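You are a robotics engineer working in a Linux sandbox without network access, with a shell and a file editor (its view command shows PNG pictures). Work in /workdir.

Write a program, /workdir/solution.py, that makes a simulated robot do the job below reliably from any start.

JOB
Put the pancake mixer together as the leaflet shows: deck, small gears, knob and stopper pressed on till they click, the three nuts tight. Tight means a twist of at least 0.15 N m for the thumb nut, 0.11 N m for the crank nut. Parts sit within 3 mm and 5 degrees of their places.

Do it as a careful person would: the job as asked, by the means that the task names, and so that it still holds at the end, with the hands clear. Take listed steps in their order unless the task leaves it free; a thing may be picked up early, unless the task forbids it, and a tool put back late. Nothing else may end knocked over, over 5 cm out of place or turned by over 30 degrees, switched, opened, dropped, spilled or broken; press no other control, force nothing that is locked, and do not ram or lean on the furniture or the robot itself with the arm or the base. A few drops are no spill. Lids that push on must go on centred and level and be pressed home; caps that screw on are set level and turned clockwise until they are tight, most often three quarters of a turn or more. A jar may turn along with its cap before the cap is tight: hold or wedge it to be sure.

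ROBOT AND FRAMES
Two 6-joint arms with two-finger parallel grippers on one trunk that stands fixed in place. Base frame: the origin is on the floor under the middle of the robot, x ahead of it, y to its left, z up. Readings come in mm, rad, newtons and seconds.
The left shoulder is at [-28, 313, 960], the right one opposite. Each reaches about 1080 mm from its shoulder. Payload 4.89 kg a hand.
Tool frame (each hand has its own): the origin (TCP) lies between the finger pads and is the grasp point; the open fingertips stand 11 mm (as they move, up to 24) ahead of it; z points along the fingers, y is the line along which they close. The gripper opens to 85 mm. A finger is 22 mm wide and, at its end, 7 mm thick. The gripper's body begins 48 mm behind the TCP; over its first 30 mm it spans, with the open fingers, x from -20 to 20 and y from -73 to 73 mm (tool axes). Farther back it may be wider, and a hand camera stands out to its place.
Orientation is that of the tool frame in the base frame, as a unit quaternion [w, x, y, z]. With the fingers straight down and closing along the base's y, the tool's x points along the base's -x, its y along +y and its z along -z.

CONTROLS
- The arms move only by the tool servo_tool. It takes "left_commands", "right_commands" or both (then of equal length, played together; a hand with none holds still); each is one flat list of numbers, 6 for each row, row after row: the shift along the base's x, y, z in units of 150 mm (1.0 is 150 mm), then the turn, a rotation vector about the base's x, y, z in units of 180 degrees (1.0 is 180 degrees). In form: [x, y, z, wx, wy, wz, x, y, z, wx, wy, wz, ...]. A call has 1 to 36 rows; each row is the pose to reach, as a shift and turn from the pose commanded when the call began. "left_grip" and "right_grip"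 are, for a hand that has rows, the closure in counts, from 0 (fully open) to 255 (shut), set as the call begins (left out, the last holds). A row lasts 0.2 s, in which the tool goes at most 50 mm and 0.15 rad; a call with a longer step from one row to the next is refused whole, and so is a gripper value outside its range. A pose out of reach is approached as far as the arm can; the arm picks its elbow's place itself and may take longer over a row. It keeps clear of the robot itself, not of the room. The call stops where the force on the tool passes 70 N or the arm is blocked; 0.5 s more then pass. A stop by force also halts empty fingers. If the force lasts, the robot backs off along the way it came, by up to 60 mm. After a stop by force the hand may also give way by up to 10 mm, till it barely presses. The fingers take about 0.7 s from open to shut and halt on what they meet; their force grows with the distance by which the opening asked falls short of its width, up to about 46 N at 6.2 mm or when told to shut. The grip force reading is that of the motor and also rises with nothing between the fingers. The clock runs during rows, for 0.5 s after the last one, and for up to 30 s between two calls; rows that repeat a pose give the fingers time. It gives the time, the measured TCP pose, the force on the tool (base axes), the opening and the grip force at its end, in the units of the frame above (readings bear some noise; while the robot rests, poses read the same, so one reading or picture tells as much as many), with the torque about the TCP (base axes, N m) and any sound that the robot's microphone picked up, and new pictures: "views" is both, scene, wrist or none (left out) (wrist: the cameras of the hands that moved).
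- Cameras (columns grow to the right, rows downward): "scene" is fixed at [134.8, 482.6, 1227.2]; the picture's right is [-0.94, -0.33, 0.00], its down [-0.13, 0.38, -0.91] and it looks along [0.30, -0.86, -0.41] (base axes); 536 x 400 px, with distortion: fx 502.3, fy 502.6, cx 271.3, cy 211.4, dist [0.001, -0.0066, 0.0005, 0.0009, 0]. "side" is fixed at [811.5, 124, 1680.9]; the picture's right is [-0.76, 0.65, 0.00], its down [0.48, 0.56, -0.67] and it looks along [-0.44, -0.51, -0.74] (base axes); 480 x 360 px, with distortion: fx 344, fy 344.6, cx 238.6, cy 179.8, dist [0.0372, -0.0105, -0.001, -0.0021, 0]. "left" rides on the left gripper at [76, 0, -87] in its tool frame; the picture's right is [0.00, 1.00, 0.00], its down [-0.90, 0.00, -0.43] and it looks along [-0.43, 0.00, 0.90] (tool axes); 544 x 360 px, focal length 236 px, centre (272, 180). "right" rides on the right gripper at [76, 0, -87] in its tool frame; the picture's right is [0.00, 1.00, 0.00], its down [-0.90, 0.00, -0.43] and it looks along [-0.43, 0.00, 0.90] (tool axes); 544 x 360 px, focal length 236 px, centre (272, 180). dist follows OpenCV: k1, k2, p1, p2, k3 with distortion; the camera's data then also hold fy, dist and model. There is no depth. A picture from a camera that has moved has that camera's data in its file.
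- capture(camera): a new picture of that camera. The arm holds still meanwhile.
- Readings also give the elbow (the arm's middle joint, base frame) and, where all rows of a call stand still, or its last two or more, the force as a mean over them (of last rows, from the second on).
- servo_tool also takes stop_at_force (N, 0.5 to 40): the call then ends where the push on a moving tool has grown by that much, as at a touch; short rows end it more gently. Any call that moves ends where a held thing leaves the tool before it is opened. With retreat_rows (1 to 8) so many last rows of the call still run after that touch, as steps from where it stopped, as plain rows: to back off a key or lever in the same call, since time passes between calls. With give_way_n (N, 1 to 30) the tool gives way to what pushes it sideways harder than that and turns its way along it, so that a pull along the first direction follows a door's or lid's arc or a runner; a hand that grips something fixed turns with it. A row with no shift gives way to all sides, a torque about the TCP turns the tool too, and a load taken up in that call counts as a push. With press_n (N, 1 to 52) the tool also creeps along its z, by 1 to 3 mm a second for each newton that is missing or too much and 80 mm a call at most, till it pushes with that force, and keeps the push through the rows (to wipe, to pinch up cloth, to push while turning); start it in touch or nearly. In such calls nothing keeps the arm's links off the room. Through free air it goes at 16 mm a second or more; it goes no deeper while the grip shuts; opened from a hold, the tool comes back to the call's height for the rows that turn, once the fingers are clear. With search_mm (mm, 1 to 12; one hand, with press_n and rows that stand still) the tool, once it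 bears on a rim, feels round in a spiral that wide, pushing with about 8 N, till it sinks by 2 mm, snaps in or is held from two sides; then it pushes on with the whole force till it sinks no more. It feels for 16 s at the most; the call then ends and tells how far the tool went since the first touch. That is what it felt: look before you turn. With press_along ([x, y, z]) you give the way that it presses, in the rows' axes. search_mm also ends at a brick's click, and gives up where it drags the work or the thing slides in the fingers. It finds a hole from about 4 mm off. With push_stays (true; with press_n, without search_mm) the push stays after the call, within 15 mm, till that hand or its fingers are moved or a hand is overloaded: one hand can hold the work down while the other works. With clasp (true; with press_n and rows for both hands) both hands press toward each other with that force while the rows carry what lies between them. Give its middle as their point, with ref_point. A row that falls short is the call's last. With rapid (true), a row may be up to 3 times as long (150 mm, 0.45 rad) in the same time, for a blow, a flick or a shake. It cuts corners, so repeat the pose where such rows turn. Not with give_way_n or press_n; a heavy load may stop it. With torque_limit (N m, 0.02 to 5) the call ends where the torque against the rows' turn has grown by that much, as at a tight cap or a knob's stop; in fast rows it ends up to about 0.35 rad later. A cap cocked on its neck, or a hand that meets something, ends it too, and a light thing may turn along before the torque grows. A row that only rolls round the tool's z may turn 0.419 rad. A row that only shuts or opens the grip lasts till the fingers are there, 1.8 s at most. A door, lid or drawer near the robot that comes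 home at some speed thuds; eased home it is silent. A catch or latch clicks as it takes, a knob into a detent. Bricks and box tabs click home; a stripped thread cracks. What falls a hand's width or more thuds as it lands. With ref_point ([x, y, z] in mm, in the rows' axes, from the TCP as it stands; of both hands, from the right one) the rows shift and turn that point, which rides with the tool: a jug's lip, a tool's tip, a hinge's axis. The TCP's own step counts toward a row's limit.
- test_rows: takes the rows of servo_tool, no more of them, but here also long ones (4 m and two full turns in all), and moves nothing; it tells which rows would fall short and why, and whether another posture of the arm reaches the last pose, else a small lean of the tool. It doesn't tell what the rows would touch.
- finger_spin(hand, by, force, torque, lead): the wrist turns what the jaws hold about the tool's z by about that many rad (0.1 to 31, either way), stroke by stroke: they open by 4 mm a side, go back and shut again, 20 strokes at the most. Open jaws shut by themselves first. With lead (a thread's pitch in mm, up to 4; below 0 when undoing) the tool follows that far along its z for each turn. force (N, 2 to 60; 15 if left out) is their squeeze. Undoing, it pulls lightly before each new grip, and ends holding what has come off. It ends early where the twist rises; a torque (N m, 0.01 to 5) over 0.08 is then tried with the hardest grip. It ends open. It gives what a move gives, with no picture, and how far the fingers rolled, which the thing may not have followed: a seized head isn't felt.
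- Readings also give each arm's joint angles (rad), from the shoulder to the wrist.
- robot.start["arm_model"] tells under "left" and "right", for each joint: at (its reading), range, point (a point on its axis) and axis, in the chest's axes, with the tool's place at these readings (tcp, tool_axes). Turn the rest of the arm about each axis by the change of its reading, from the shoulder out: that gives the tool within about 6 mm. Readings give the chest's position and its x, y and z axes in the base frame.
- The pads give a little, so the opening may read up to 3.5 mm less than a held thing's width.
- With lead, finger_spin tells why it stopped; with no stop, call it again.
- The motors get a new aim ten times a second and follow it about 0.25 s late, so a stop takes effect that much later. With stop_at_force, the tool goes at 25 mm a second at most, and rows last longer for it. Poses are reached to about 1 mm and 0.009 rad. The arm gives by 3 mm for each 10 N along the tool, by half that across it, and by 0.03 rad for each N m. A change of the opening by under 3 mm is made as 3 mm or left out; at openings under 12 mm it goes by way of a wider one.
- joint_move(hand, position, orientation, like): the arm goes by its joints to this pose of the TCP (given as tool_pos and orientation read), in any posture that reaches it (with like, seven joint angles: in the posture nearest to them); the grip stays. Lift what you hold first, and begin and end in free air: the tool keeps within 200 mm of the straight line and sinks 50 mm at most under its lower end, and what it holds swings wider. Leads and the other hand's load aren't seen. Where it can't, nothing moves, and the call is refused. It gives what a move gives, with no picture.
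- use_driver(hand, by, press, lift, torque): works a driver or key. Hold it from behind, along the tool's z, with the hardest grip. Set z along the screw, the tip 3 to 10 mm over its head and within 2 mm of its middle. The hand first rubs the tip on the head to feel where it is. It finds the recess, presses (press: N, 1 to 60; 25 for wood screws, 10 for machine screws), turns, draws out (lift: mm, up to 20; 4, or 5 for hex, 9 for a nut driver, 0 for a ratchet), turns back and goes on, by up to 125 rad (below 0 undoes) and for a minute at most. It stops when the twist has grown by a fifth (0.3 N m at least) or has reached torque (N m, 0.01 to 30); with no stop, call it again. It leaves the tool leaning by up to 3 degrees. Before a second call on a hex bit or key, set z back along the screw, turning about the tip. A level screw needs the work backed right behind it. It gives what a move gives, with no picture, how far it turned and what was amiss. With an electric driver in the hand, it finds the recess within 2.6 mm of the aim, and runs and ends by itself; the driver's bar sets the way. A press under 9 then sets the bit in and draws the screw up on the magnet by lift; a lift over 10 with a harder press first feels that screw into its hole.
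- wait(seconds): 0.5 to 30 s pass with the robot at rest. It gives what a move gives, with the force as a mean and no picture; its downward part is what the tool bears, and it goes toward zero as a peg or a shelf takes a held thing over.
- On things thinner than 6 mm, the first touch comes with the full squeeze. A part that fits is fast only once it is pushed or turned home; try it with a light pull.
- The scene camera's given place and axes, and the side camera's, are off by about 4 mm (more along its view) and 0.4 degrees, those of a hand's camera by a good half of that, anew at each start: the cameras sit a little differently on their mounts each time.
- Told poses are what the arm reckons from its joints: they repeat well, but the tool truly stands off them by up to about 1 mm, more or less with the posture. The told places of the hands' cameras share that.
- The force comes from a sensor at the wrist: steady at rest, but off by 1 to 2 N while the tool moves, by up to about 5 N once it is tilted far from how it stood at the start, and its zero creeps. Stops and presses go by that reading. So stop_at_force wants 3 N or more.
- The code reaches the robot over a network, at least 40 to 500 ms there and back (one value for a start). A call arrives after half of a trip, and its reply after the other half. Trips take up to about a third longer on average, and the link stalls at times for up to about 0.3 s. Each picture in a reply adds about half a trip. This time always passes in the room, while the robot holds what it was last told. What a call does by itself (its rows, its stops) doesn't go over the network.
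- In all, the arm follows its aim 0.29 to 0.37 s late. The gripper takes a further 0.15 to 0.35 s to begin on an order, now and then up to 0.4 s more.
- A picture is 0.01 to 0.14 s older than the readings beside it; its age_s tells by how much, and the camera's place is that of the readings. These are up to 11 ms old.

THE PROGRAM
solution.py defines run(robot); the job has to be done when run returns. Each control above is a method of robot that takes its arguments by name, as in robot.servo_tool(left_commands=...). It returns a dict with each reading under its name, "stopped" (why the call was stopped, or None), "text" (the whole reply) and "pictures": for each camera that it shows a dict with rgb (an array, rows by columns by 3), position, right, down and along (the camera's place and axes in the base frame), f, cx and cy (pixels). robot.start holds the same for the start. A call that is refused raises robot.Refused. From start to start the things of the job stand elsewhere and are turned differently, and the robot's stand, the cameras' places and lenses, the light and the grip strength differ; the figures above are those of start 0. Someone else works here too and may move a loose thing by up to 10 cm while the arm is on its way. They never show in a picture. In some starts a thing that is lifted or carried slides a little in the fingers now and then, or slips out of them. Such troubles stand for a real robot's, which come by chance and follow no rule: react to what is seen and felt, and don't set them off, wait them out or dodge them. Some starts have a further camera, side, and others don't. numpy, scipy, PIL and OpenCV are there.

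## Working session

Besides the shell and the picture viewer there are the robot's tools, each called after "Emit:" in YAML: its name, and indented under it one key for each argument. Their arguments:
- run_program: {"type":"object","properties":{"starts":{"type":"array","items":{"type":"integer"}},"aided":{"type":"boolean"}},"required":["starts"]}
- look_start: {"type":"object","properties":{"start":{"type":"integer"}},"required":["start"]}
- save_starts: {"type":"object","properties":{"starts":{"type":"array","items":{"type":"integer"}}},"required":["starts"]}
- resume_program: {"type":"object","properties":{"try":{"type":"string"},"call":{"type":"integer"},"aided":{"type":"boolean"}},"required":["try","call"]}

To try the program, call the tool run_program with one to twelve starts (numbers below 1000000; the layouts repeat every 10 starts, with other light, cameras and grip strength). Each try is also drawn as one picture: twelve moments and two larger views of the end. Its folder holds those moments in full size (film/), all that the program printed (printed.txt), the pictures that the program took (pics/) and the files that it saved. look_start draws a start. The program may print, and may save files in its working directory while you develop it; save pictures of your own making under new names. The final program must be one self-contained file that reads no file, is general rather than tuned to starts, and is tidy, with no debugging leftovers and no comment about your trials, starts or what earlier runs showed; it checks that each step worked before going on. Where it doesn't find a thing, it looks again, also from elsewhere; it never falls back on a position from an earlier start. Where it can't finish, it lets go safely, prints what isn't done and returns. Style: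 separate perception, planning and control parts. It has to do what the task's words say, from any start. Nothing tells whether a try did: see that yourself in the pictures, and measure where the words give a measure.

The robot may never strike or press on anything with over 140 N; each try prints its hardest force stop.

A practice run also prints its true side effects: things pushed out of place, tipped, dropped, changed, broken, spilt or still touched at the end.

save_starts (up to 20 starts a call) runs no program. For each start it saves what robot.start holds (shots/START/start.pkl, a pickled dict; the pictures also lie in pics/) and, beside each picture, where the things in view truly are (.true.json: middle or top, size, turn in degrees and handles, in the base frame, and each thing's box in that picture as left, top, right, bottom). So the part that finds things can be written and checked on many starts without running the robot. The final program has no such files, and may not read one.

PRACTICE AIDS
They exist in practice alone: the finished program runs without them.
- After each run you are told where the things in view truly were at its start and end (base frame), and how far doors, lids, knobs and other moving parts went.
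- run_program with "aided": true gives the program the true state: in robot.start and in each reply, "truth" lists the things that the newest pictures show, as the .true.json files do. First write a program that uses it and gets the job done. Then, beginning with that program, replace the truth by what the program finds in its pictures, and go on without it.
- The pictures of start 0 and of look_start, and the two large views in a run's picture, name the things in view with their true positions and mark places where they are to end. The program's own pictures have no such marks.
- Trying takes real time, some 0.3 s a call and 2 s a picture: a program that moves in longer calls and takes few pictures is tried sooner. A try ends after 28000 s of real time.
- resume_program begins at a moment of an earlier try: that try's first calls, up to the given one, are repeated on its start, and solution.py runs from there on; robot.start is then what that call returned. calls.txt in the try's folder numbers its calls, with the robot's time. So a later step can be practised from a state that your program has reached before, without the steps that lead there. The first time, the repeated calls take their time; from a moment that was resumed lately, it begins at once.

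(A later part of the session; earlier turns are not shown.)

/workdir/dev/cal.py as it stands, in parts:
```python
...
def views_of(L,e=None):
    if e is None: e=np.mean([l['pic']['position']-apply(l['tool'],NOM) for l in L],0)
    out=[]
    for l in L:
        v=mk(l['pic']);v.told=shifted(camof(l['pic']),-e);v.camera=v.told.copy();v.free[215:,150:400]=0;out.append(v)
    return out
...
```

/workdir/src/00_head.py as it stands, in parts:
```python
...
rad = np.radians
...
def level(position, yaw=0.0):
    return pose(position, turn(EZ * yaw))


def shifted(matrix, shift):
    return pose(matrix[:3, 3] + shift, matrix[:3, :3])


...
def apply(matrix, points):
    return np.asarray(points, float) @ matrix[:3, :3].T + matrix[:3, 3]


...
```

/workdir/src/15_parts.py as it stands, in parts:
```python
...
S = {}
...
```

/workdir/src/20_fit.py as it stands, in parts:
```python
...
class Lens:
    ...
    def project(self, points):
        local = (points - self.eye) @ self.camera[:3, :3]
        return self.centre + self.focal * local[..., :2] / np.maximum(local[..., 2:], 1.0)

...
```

View /workdir/tmp/a.png

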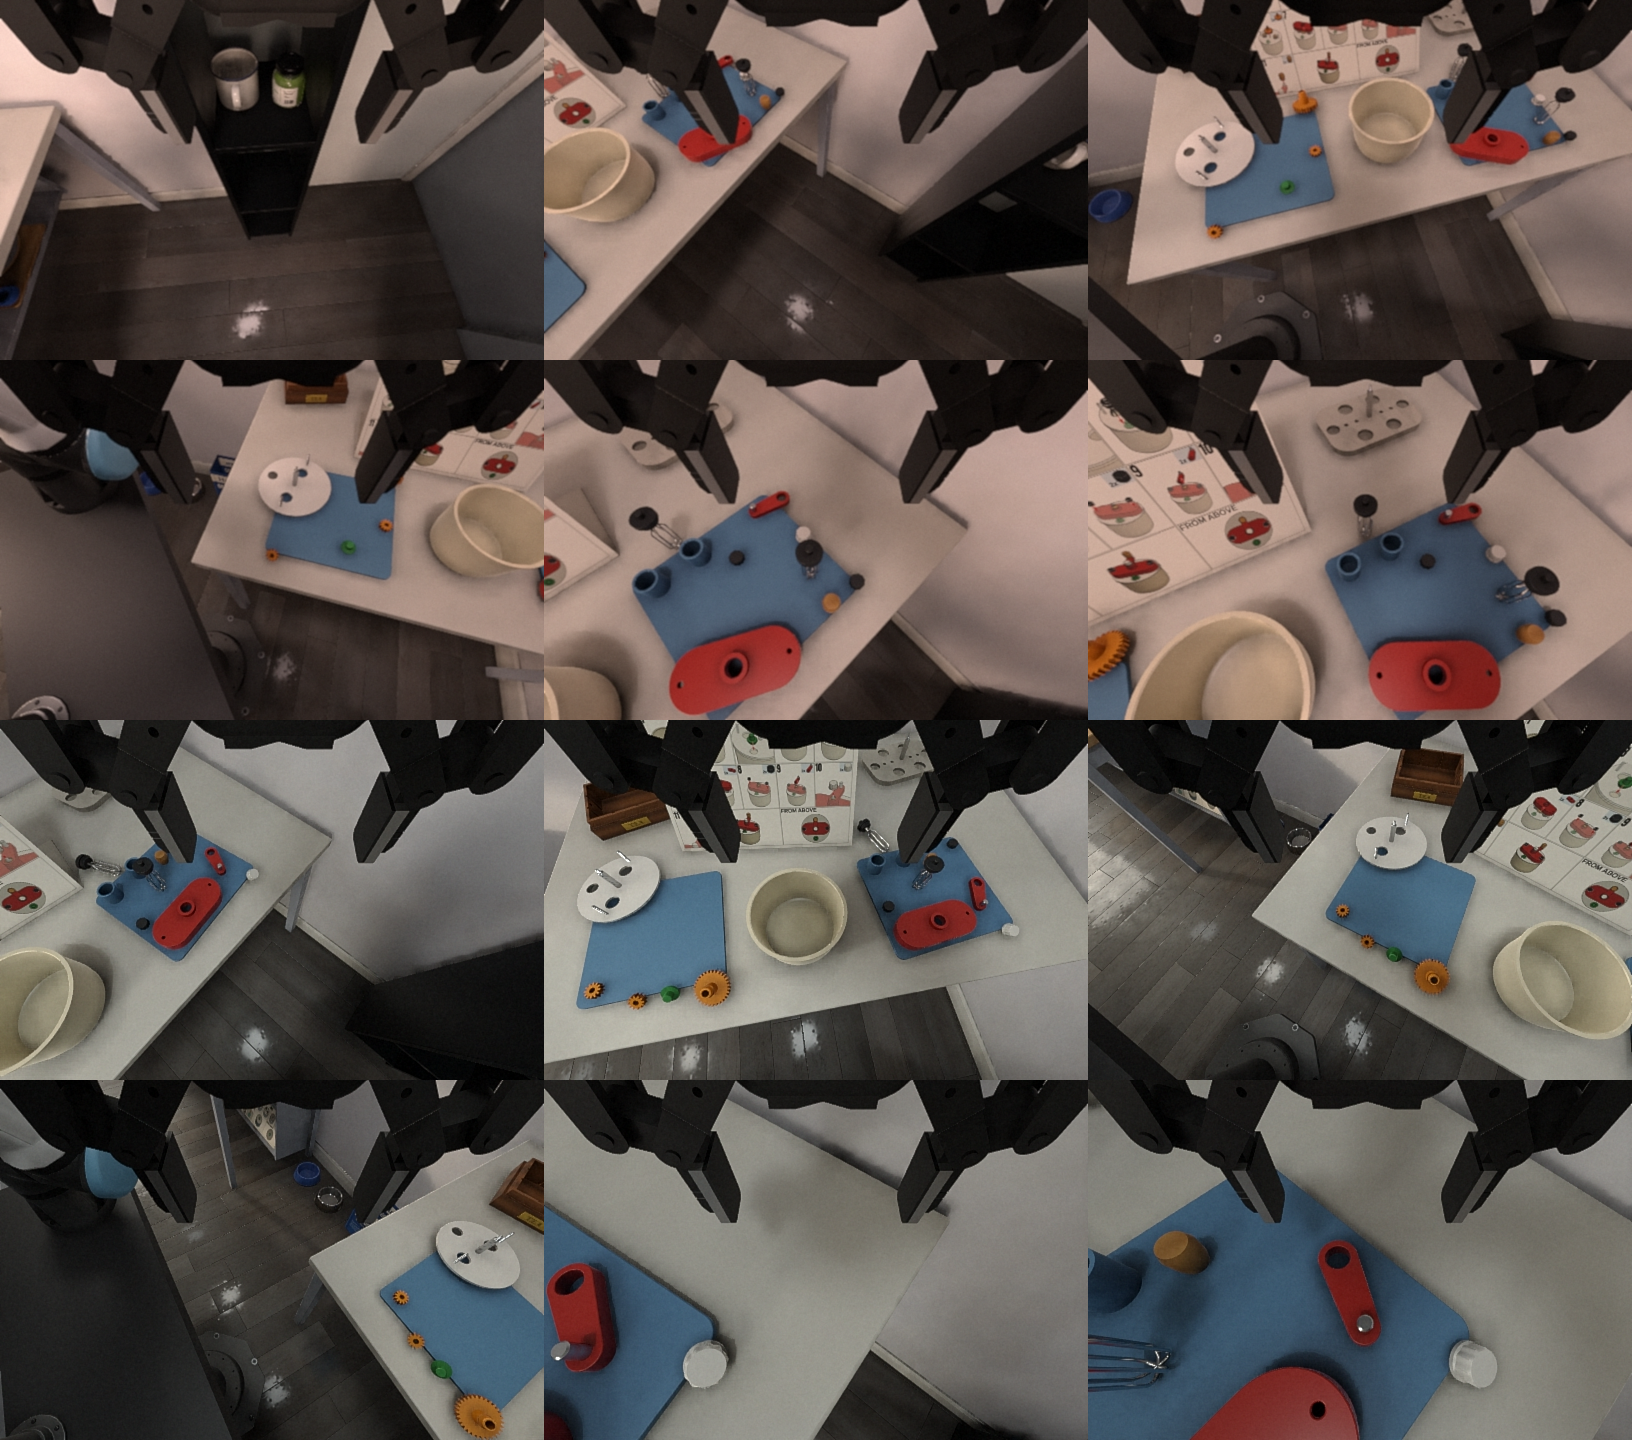

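```bash
cd /workdir/dev && cat > t3.py <<'E'
from cal import *
cal=pickle.load(open('/workdir/data/cal.pkl','rb'))
st={}
for s in range(10):
    d=pickle.load(open(f'/workdir/data/d{s}.pkl','rb'));L=d['log'];vs=views_of(L)
    def white(v):
        px=v.image[:215][::3,::3].reshape(-1,3);m=px.min(1);a,b=np.percentile(m,[80,95]);return np.median(px[(m>=a)&(m<=b)],0)
    W=np.array([white(v) for v,l in zip(vs,L)]);w=np.median(W[:6]/W[:6].mean(1,keepdims=True),0)
    print(s,w,'levels',np.round(W.mean(1)[:8]),np.percentile(W.mean(1),[0,10,50,90,100]).round())
    for v,l,wv in zip(vs,L,W):
        n=l['name']
        if n not in S or l['thing']['tilt'] or not any(u['name']==n and u['centre']==l['thing']['centre'] for u in l['truth']): continue
        t=l['thing'];sh=S[n];T=level([0,0,0],rad(t['yaw']));T=shifted(T,t['centre']-apply(T,sh.middle));m=np.zeros(v.free.shape,np.uint8)
        for hl,ti in zip(sh.hulls,sh.tinted):
            if ti: cv2.fillConvexPoly(m,cv2.convexHull(np.int32(v.project(apply(T,hl)))),1)
        inn=(cv2.erode(m,np.ones((9,9)))>0)&(v.free>0);ring=(cv2.dilate(m,np.ones((41,41)))>0)&(cv2.dilate(m,np.ones((9,9)))==0)&(v.free>0)
        for key,mm in((n,inn),('ring',ring)):
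            px=v.image[mm]/w;px=px[::max(1,len(px)//300)]+4
            f=np.c_[np.log(px[:,0]/px[:,1]),np.log(px[:,2]/px[:,1]),px.mean(1)/np.median(W.mean(1)),px.mean(1)/wv.mean()]
            if key=='ring':
                st.setdefault('board',[]).append(f[f[:,1]-f[:,0]>.25]);st.setdefault('table',[]).append(f[(np.abs(f[:,1]-f[:,0])<.2)&(np.abs(f[:,0])<.15)])
            else: st.setdefault(key,[]).append(f)
for n,f in st.items():
    f=np.vstack(f);print('%-17s'%n,*[np.percentile(f[:,i],[2,10,50,90,98]) for i in range(4)])
E
python3 t3.py
```

```text
0 [1.07 1.   0.93] levels [161. 171. 168. 138. 182. 147. 129. 144.] [ 99. 111. 131. 172. 191.]
1 [0.98 1.01 1.01] levels [165. 165. 172. 162. 144. 163. 179. 163.] [122. 134. 156. 177. 189.]
2 [1.05 0.99 0.96] levels [125. 146. 149. 146. 155. 145. 122. 142.] [ 93. 108. 131. 156. 169.]
3 [1.04 1.   0.95] levels [166. 179. 198. 166. 185. 187. 145. 180.] [133. 143. 167. 204. 232.]
4 [1.07 1.02 0.91] levels [138. 149. 147. 162. 152. 169. 128. 153.] [101. 123. 134. 167. 181.]
5 [1.03 1.02 0.95] levels [146. 168. 151. 138. 177. 161. 144. 125.] [119. 133. 151. 167. 184.]
6 [1.02 1.01 0.97] levels [145. 139. 153. 141. 147. 145. 111. 130.] [101. 106. 126. 153. 171.]
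7 [1.07 1.01 0.92] levels [145. 153. 168. 147. 171. 153. 126. 148.] [109. 117. 140. 168. 176.]
8 [1.06 1.   0.95] levels [206. 204. 217. 191. 219. 201. 164. 205.] [144. 154. 187. 227. 234.]
9 [1.14 0.97 0.89] levels [ 90. 140. 150. 133. 165. 156. 153. 159.] [ 90. 133. 147. 163. 178.]
wire beater       [-0.13 -0.06 -0.02  0.03  0.06] [-0.    0.02  0.07  0.11  0.18] [0.13 0.17 0.23 0.3  0.34] [0.14 0.17 0.24 0.31 0.37]
board             [-0.39 -0.37 -0.34 -0.29 -0.23] [0.2  0.23 0.27 0.3  0.32] [0.26 0.38 0.53 0.72 0.83] [0.26 0.39 0.55 0.7  0.81]
table             [-0.05 -0.01  0.    0.02  0.05] [-0.04 -0.02 -0.    0.02  0.07] [0.34 0.56 0.84 1.07 1.2 ] [0.33 0.55 0.83 1.02 1.09]
thumb nut         [-0.27 -0.07 -0.02  0.02  0.05] [0.01 0.04 0.07 0.12 0.25] [0.12 0.19 0.26 0.31 0.39] [0.14 0.19 0.28 0.35 0.41]
crank knob        [0.17 0.26 0.32 0.36 0.4 ] [-0.61 -0.55 -0.48 -0.39 -0.13] [0.25 0.32 0.51 0.66 0.73] [0.28 0.35 0.56 0.7  0.76]
gear cover        [0.23 0.85 1.1  1.23 1.37] [-0.1  -0.07 -0.02  0.03  0.24] [0.06 0.29 0.43 0.53 0.63] [0.06 0.31 0.46 0.6  0.7 ]
crank nut         [-0.05 -0.03 -0.01  0.01  0.03] [-0.02 -0.01  0.02  0.05  0.08] [0.33 0.59 0.99 1.21 1.27] [0.34 0.69 1.13 1.38 1.41]
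mixer bowl        [0.01 0.02 0.05 0.08 0.1 ] [-0.24 -0.21 -0.15 -0.09 -0.07] [0.35 0.47 0.72 1.02 1.22] [0.33 0.42 0.69 0.96 1.14]
filler stopper    [-1.01 -0.83 -0.72 -0.57 -0.5 ] [-0.83 -0.69 -0.58 -0.44 -0.37] [0.13 0.2  0.41 0.6  0.66] [0.12 0.19 0.35 0.52 0.64]
large gear wheel  [0.34 0.39 0.48 0.63 0.83] [-1.75 -1.3  -0.96 -0.59 -0.34] [0.15 0.31 0.56 0.8  0.89] [0.14 0.29 0.51 0.74 0.91]
small gear        [-0.18  0.27  0.42  0.63  0.88] [-1.28 -1.07 -0.76 -0.08  0.23] [0.1  0.17 0.62 0.83 0.91] [0.09 0.16 0.55 0.77 0.89]
crank arm         [-0.23  0.1   1.07  1.19  1.28] [-0.1  -0.06 -0.    0.24  0.32] [0.08 0.18 0.37 0.48 0.68] [0.09 0.2  0.42 0.5  0.76]
gear deck         [-0.3  -0.02 -0.01  0.    0.01] [-0.    0.    0.02  0.03  0.27] [0.23 0.7  1.14 1.33 1.47] [0.2  0.6  0.97 1.09 1.15]
```

```bash
cd /workdir; ls -la . src dev data runs
```

```text
.:
total 92
drwxr-xr-x 10 agent agent  4096 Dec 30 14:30 .
drwxr-xr-x 22 root  root   4096 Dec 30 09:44 ..
drwxr-xr-x  2 agent agent  4096 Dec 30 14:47 data
drwxr-xr-x  2 agent agent  4096 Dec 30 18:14 dev
-rw-r--r--  1 agent agent   661 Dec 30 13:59 dump.py
-rw-r--r--  1 agent agent   597 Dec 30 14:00 geo.py
drwxr-xr-x  2 agent agent  4096 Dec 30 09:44 pics
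drwxr-xr-x 20 agent agent  4096 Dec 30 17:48 runs
drwxr-xr-x 22 agent agent  4096 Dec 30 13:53 shots
-rw-r--r--  1 agent agent 37871 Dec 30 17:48 solution.py
drwxr-xr-x  2 agent agent  4096 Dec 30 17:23 src
drwxr-xr-x  3 agent agent  4096 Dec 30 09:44 start0
drwxr-xr-x  2 agent agent  4096 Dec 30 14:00 tmp

data:
total 310052
drwxr-xr-x  2 agent agent     4096 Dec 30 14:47 .
drwxr-xr-x 10 agent agent     4096 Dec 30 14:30 ..
-rw-r--r--  1 agent agent     1742 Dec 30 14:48 cal.pkl
-rw-r--r--  1 agent agent 31862428 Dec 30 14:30 d0.pkl
-rw-r--r--  1 agent agent 31864033 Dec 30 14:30 d1.pkl
-rw-r--r--  1 agent agent 31863892 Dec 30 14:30 d2.pkl
-rw-r--r--  1 agent agent 31864042 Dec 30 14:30 d3.pkl
-rw-r--r--  1 agent agent 31864011 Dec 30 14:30 d4.pkl
-rw-r--r--  1 agent agent 30682210 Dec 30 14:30 d5.pkl
-rw-r--r--  1 agent agent 31863610 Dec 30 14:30 d6.pkl
-rw-r--r--  1 agent agent 31863884 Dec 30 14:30 d7.pkl
-rw-r--r--  1 agent agent 31863687 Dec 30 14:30 d8.pkl
-rw-r--r--  1 agent agent 31863356 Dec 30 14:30 d9.pkl

dev:
total 92
drwxr-xr-x  2 agent agent 4096 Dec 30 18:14 .
drwxr-xr-x 10 agent agent 4096 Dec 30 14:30 ..
-rw-r--r--  1 agent agent 2779 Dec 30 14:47 cal.py
-rw-r--r--  1 agent agent 1750 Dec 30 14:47 cal2.py
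-rw-r--r--  1 agent agent 4499 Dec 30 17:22 dims.py
-rw-r--r--  1 agent agent  469 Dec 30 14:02 e1.py
-rw-r--r--  1 agent agent 1138 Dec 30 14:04 e2.py
-rw-r--r--  1 agent agent 2160 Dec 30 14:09 e3.py
-rw-r--r--  1 agent agent 3856 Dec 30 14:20 e4.py
-rw-r--r--  1 agent agent 2108 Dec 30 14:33 e5.py
-rw-r--r--  1 agent agent 4658 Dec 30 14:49 e6.py
-rw-r--r--  1 agent agent 7651 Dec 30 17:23 e7.py
-rw-r--r--  1 agent agent 2030 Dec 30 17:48 e8.py
-rw-r--r--  1 agent agent 1412 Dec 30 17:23 h0.py
-rw-r--r--  1 agent agent 1578 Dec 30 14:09 lib0.py
-rw-r--r--  1 agent agent 1527 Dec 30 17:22 t1.py
-rw-r--r--  1 agent agent  247 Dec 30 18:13 t2.py
-rw-r--r--  1 agent agent 1702 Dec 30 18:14 t3.py
-rw-r--r--  1 agent agent 1898 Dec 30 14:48 teeth.py
-rw-r--r--  1 agent agent  697 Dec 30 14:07 view.py

runs:
total 80
drwxr-xr-x 20 agent agent 4096 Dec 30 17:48 .
drwxr-xr-x 10 agent agent 4096 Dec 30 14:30 ..
drwxr-xr-x  4 agent agent 4096 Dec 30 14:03 002_start0
drwxr-xr-x  4 agent agent 4096 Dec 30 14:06 003_start0
drwxr-xr-x  3 agent agent 4096 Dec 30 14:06 004_start2
drwxr-xr-x  4 agent agent 4096 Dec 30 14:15 005_start0
drwxr-xr-x  4 agent agent 4096 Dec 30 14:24 006_start2
drwxr-xr-x  4 agent agent 4096 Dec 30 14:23 006_start9
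drwxr-xr-x  4 agent agent 4096 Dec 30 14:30 007_start1
drwxr-xr-x  4 agent agent 4096 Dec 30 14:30 007_start10
drwxr-xr-x  4 agent agent 4096 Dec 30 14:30 007_start3
drwxr-xr-x  4 agent agent 4096 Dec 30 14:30 007_start4
drwxr-xr-x  4 agent agent 4096 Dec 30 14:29 007_start5
drwxr-xr-x  4 agent agent 4096 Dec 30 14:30 007_start6
drwxr-xr-x  4 agent agent 4096 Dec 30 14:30 007_start7
drwxr-xr-x  4 agent agent 4096 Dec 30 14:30 007_start8
drwxr-xr-x  4 agent agent 4096 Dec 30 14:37 008_start7
drwxr-xr-x  4 agent agent 4096 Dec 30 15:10 009_start8
drwxr-xr-x  4 agent agent 4096 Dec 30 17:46 010_start8
drwxr-xr-x  4 agent agent 4096 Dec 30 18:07 011_start8

src:
total 48
drwxr-xr-x  2 agent agent 4096 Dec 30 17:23 .
drwxr-xr-x 10 agent agent 4096 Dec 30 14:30 ..
-rw-r--r--  1 agent agent 2399 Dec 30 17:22 00_head.py
-rw-r--r--  1 agent agent 7518 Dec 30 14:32 10_shapes.py
-rw-r--r--  1 agent agent 1627 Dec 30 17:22 12_gripper.py
-rw-r--r--  1 agent agent 1758 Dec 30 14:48 15_parts.py
-rw-r--r--  1 agent agent 6597 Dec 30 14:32 20_fit.py
-rw-r--r--  1 agent agent 2239 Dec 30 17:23 22_camera.py
-rw-r--r--  1 agent agent 4640 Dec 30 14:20 40_kin.py
```

```bash
cd /workdir; cat src/00_head.py src/10_shapes.py src/12_gripper.py src/15_parts.py
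```

```text
"""Puts the pancake mixer together in the leaflet's order, with the right hand and its camera.

Lengths are in mm and angles in rad. A pose is a 4 x 4 matrix. A part's own frame has its origin
in the middle of its underside and its z along the axis on which it is fitted.
"""
import functools
import itertools
from dataclasses import dataclass, field

import cv2
import numpy as np
from scipy import ndimage
from scipy.spatial.transform import Rotation

# ======================================================================================
# Geometry
# ======================================================================================

EX, EY, EZ = np.eye(3)
rad = np.radians


class Trouble(Exception):
    """A step did not work as planned."""


def unit(v):
    v = np.asarray(v, float)
    return v / np.maximum(np.linalg.norm(v, axis=-1, keepdims=True), 1e-9)


def turn(vector):
    return Rotation.from_rotvec(vector).as_matrix()


def turn_between(a, b):
    """The rotation vector that takes the orientation of pose a to that of pose b."""
    return Rotation.from_matrix(b[:3, :3] @ a[:3, :3].T).as_rotvec()


def swing(a, b):
    """The smallest rotation that takes direction a to direction b."""
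    axis = np.cross(a, b)
    if np.linalg.norm(axis) < 1e-9:
        axis = np.cross(a, EX if abs(a[0]) < 0.9 else EY)
    return turn(unit(axis) * angle(a, b))


def angle(a, b):
    return np.arccos(np.clip(np.sum(unit(a) * unit(b), axis=-1), -1, 1))


def wrap(a, period=2 * np.pi):
    return (a + period / 2) % period - period / 2


def heading(a):
    return np.array([np.cos(a), np.sin(a), 0.0])


def pose(position=(0, 0, 0), rotation=None):
    matrix = np.eye(4)
    matrix[:3, 3] = position
    if rotation is not None:
        matrix[:3, :3] = rotation
    return matrix


def level(position, yaw=0.0):
    return pose(position, turn(EZ * yaw))


def shifted(matrix, shift):
    return pose(matrix[:3, 3] + shift, matrix[:3, :3])


def inverse(matrix):
    return pose(-matrix[:3, :3].T @ matrix[:3, 3], matrix[:3, :3].T)


def apply(matrix, points):
    return np.asarray(points, float) @ matrix[:3, :3].T + matrix[:3, 3]


def yaw_of(matrix):
    return np.arctan2(matrix[1, 0], matrix[0, 0])


def tilt_of(matrix):
    return angle(matrix[:3, 2], EZ)


def grid(*axes):
    return np.stack(np.meshgrid(*axes, indexing="ij"), -1).reshape(-1, len(axes)).astype(float)


# ======================================================================================
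# Shapes
# ======================================================================================


@dataclass(frozen=True)
class Lathe:
    """A round body, given by (height, radius) pairs. With `to`, its axis is swept into an oblong."""
    profile: tuple
    at: tuple = (0, 0)
    to: tuple = None
    taper: float = 0.0
    teeth: int = 0
    coloured: bool = True
    airy: bool = False

    def tooth(self, bearing):
        """How far the outline lies inside the circle of the teeth's tips."""
        if not self.teeth:
            return 0.0
        phase = np.abs(wrap(bearing * self.teeth)) / np.pi
        return -np.interp(phase, *TOOTH_FORM[self.teeth])

    def distance(self, points):
        heights, radii = np.array(self.profile, float).T
        x, y, z = points[..., 0] - self.at[0], points[..., 1] - self.at[1], points[..., 2]
        radius = np.interp(z, heights, radii)
        if self.to:
            dx, dy = np.subtract(self.to, self.at)
            share = np.clip((x * dx + y * dy) / (dx * dx + dy * dy), 0, 1)
            x, y, radius = x - share * dx, y - share * dy, radius + share * self.taper
        if self.teeth:
            radius = radius + self.tooth(np.arctan2(y, x))
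        side, end = np.hypot(x, y) - radius, np.maximum(heights[0] - z, z - heights[-1])
        return np.where((side > 0) & (end > 0), np.hypot(side, end), np.maximum(side, end))

    def ends(self):
        return [(self.at, 0.0)] + ([(self.to, self.taper)] if self.to else [])

    def outline(self, height, radius, spacing):
        """Evenly spaced points around the body at one height, with their tangents."""
        bearings = np.linspace(-np.pi, np.pi, 1441)
        ring = np.c_[np.cos(bearings), np.sin(bearings)]
        line = self.at + ring * np.reshape(radius + self.tooth(bearings), (-1, 1))
        if self.to:
            far = self.to + ring * (radius + self.taper)
            line = np.where((np.sum((far - line) * ring, 1) > 0)[:, None], far, line)
        line = np.vstack([line[:-1], line[:1]])
        length = np.r_[0, np.cumsum(np.linalg.norm(np.diff(line, axis=0), axis=1))]
        marks = np.linspace(0, length[-1], max(12, int(length[-1] / spacing)), endpoint=False)

        def along(s):
            return np.column_stack([np.interp(s % length[-1], length, c) for c in line.T] + [np.full(len(s), height)])

        return along(marks), unit(along(marks + 0.2) - along(marks - 0.2))

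    def creases(self):
        """The profile's corners that show as edges."""
        line = np.array(self.profile, float)
        steps = np.diff(line, axis=0)
        bends = angle(steps[:-1], steps[1:]) > rad(25)
        return [] if self.airy else line[np.r_[True, bends, True]]

    def flanks(self, eye, spacing):
        """Points on the lines along which the body's side turns away from the eye, with their tangents."""
        found = []
        for (centre, extra), (low, high) in itertools.product(self.ends(), zip(self.profile, self.profile[1:])):
            rise = high[0] - low[0]
            if rise < 2 or self.teeth:
                continue
            slope, offset = (high[1] - low[1]) / rise, eye[:2] - centre
            cosine = (low[1] + extra + slope * (eye[2] - low[0])) / max(np.hypot(*offset), 1e-6)
            if abs(cosine) < 0.95:
                count = max(1, int(rise / spacing))
                up = (np.arange(count)[:, None] + 0.5) * rise / count
                for sign in (-1, 1):
                    out = heading(np.arctan2(offset[1], offset[0]) + sign * np.arccos(cosine))
                    points = np.r_[centre, low[0]] + (low[1] + extra + slope * up) * out + up * EZ
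                    found.append((points, np.tile(unit(EZ + slope * out), (count, 1))))
        return found


class Shape:
    """Bodies less holes. `period` is the yaw after which it looks the same (0 if round)."""

    def __init__(self, bodies, holes=(), period=0.0, spacing=2.0):
        self.bodies, self.holes, self.period, self.spacing = list(bodies), list(holes), period, spacing
        self.hulls = [np.vstack([b.outline(*corner, max(spacing, corner[1] / 4))[0] for corner in pair])
                      for b in self.bodies for pair in zip(b.profile, b.profile[1:]) if pair[1][0] - pair[0][0] > 0.1]
        self.tinted = [b.coloured for b in self.bodies for low, high in zip(b.profile, b.profile[1:])
                       if high[0] - low[0] > 0.1]
        self.skin = np.vstack([b.outline(z, np.interp(z, *np.array(b.profile).T), 5.0)[0] for b in self.bodies
                               for z in np.union1d(np.array(b.profile)[:, 0],
                                                   np.arange(b.profile[0][0], b.profile[-1][0], 6.0))])
        low, high = self.skin.min(0), self.skin.max(0)
        self.middle, self.height = (low + high) / 2, high[2]
        self.radius = np.linalg.norm(self.skin - self.middle, axis=1).max()
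        rims = [lathe.outline(*corner, spacing) for lathe in self.bodies + self.holes for corner in lathe.creases()]
        points, tangents = (np.vstack(column) for column in zip(*rims))
        real = (np.abs(self.distance(points)) < 0.15) | (self._hollow(points) < 0.15)
        self.rims = points[real], tangents[real]

    def _hollow(self, points):
        return np.min([np.full(points.shape[:-1], np.inf)] + [hole.distance(points) for hole in self.holes], axis=0)

    def distance(self, points, airy=True):
        """Signed distance from the surface, with the holes filled; `airy` counts wire cages as solid."""
        return np.min([b.distance(points) for b in self.bodies if airy or not b.airy], axis=0)

    def hides(self, points, eye, depth=0.25):
        """Which points are hidden from the eye by this shape; all in the shape's frame."""
        rays = unit(eye - points)
        closest = np.sum((self.middle - points) * rays, 1)
        miss = np.linalg.norm(points + closest[:, None] * rays - self.middle, axis=1)
        hidden = np.zeros(len(points), bool)
        near = (miss < self.radius) & (closest > -self.radius)
        if near.any():
            begin = np.maximum(closest[near] - self.radius, 0)[:, None]
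            steps = begin + 0.8 + 2 * self.radius * np.linspace(0, 1, int(12 + self.radius / 2)) ** 1.6
            probes = points[near, None] + steps[..., None] * rays[near, None]
            solid = self.distance(probes, airy=False) < -depth
            if self.holes:
                solid[solid] = self._hollow(probes[solid]) > depth
            hidden[near] = solid.any(1)
        return hidden

    def edges(self, eye):
        """The edge points that an eye at this place sees, with their tangents."""
        flanks = [line for body in self.bodies for line in body.flanks(eye, self.spacing)]
        points, tangents = self.rims
        if flanks:
            extra, directions = (np.vstack(column) for column in zip(*flanks))
            real = np.abs(self.distance(extra)) < 0.15
            points, tangents = np.vstack([points, extra[real]]), np.vstack([tangents, directions[real]])
        seen = ~self.hides(points, eye)
        return points[seen], tangents[seen]


def rod(low, high, radius, **more):
    return Lathe(((low, radius), (high, radius)), **more)


def steps(*levels, **more):
    """A body of stacked cylinders, each given as (low, high, radius)."""
    return Lathe(tuple(corner for low, high, r in levels for corner in ((low + 1e-3, r), (high, r))), **more)



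def box_corners(box):
    return grid(*box)


def box_points(box, spacing):
    """Points all over the faces of a box, given by its ranges in x, y and z."""
    points = grid(*(np.linspace(low, high, 2 + int((high - low) / spacing)) for low, high in box))
    return points[np.isclose(points[:, :, None], np.array(box, float)).any((1, 2))]


def fingertip(opening):
    """How far the fingertips stand ahead of the TCP; the fingers swing on links."""
    link = 57.15
    return 24 - link + np.sqrt(link ** 2 - (opening / 2 - 5.8) ** 2)


def gripper_boxes(opening):
    """Boxes that cover the fingers and boxes that cover the rest of the hand, in the tool frame."""
    half, tip = opening / 2, fingertip(opening)
    wide = max(half + 32, 62)
    finger = [((-11, 11), (half, half + 7), (tip - 37.5, tip)),
              ((-7.5, 7.5), (half + 7, half + 13), (tip - 30, tip - 5.5)),
              ((-13.5, 13.5), (half + 7, half + 20), (tip - 40, tip - 30)),
              ((-20, 20), (half + 1, half + 32), (tip - 58, tip - 38))]
    hand = [((-20, 20), (-wide, wide), (-80, -48)), ((-20, 20), (half + 1, wide), (-48, max(tip - 52, -47))),
            ((-20, 20), (-wide, -half - 1), (-48, max(tip - 52, -47))), ((-38, 38), (-55, 55), (-155, -80)),
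            ((-60, -36), (-18, 18), (-114, -70)), ((38, 100), (-22, 22), (-120, -80))]
    return finger + [(x, (-y[1], -y[0]), z) for x, y, z in finger], hand


@functools.lru_cache(maxsize=None)
def gripper_points(opening):
    fingers, hand = gripper_boxes(opening)
    return np.vstack([box_points(b, 6) for b in fingers]), np.vstack([box_points(b, 14) for b in hand])

TOOTH_FORM = {12: ((0, 0.2, 0.8, 1), (0, 0, 4.5, 4.5)), 30: ((0, 0.2, 0.8, 1), (0, 0, 4.5, 4.5))}
S = {}
S['mixer bowl'] = Shape([Lathe(((0, 72), (101, 85), (101.01, 87), (105, 87)))], [Lathe(((4, 70), (105, 81)))], spacing=6)
S['gear deck'] = Shape([steps((0, 8, 80), (8, 12, 87)), steps((12, 62, 6), (62, 73, 3), coloured=False),
    rod(12, 48, 3, at=(70, 0), coloured=False), rod(12, 48, 3, at=(-70, 0), coloured=False)],
    [rod(8, 12, 14.6, at=(42, 0)), rod(8, 12, 14.6, at=(-42, 0)), rod(8, 12, 12.6, at=(0, -60))], period=2 * np.pi, spacing=4)
S['filler stopper'] = Shape([steps((0, 7, 12.3), (7, 10, 16), (10, 23, 8))])
S['wire beater'] = Shape([steps((78, 87, 14), (87, 94, 18), (94, 106, 5)),
    Lathe(((0, 8), (6, 12), (60, 12), (72, 3), (78, 3)), coloured=False, airy=True)], spacing=2.5)
S['small gear'] = Shape([rod(0, 12, 14, teeth=12)], [rod(0, 12, 5)], period=rad(30), spacing=1.5)
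S['large gear wheel'] = Shape([rod(0, 7, 14), rod(7, 19, 32, teeth=30), steps((19, 37, 11), (37, 50, 9))], [rod(0, 50, 6.3)], period=rad(12), spacing=2)
S['gear cover'] = Shape([rod(0, 24, 38, at=(-46, 0), to=(46, 0)), rod(24, 36, 17)],
    [rod(0, 21, 35, at=(-46, 0), to=(46, 0)), rod(21, 36, 11.5), rod(21, 24, 3.6, at=(70, 0)), rod(21, 24, 3.6, at=(-70, 0))], period=np.pi, spacing=4)
S['thumb nut'] = Shape([steps((0, 4, 8), (4, 15.5, 11.8))], [rod(0, 10, 3)], spacing=1.5)
S['crank nut'] = Shape([steps((0, 2.5, 13.5), (2.5, 15.5, 11.8))], [rod(0, 10, 3)], spacing=1.5)
S['crank arm'] = Shape([rod(0, 10, 15, to=(55, 0), taper=-4.5), rod(10, 28, 5, at=(55, 0), coloured=False)], [rod(0, 10, 9.3)], period=2 * np.pi, spacing=2.5)
S['crank knob'] = Shape([Lathe(((0, 9.7), (8, 12.2), (20, 13.4), (26, 12.8), (31, 11)))], [rod(0, 16, 5)], spacing=1.5)
```

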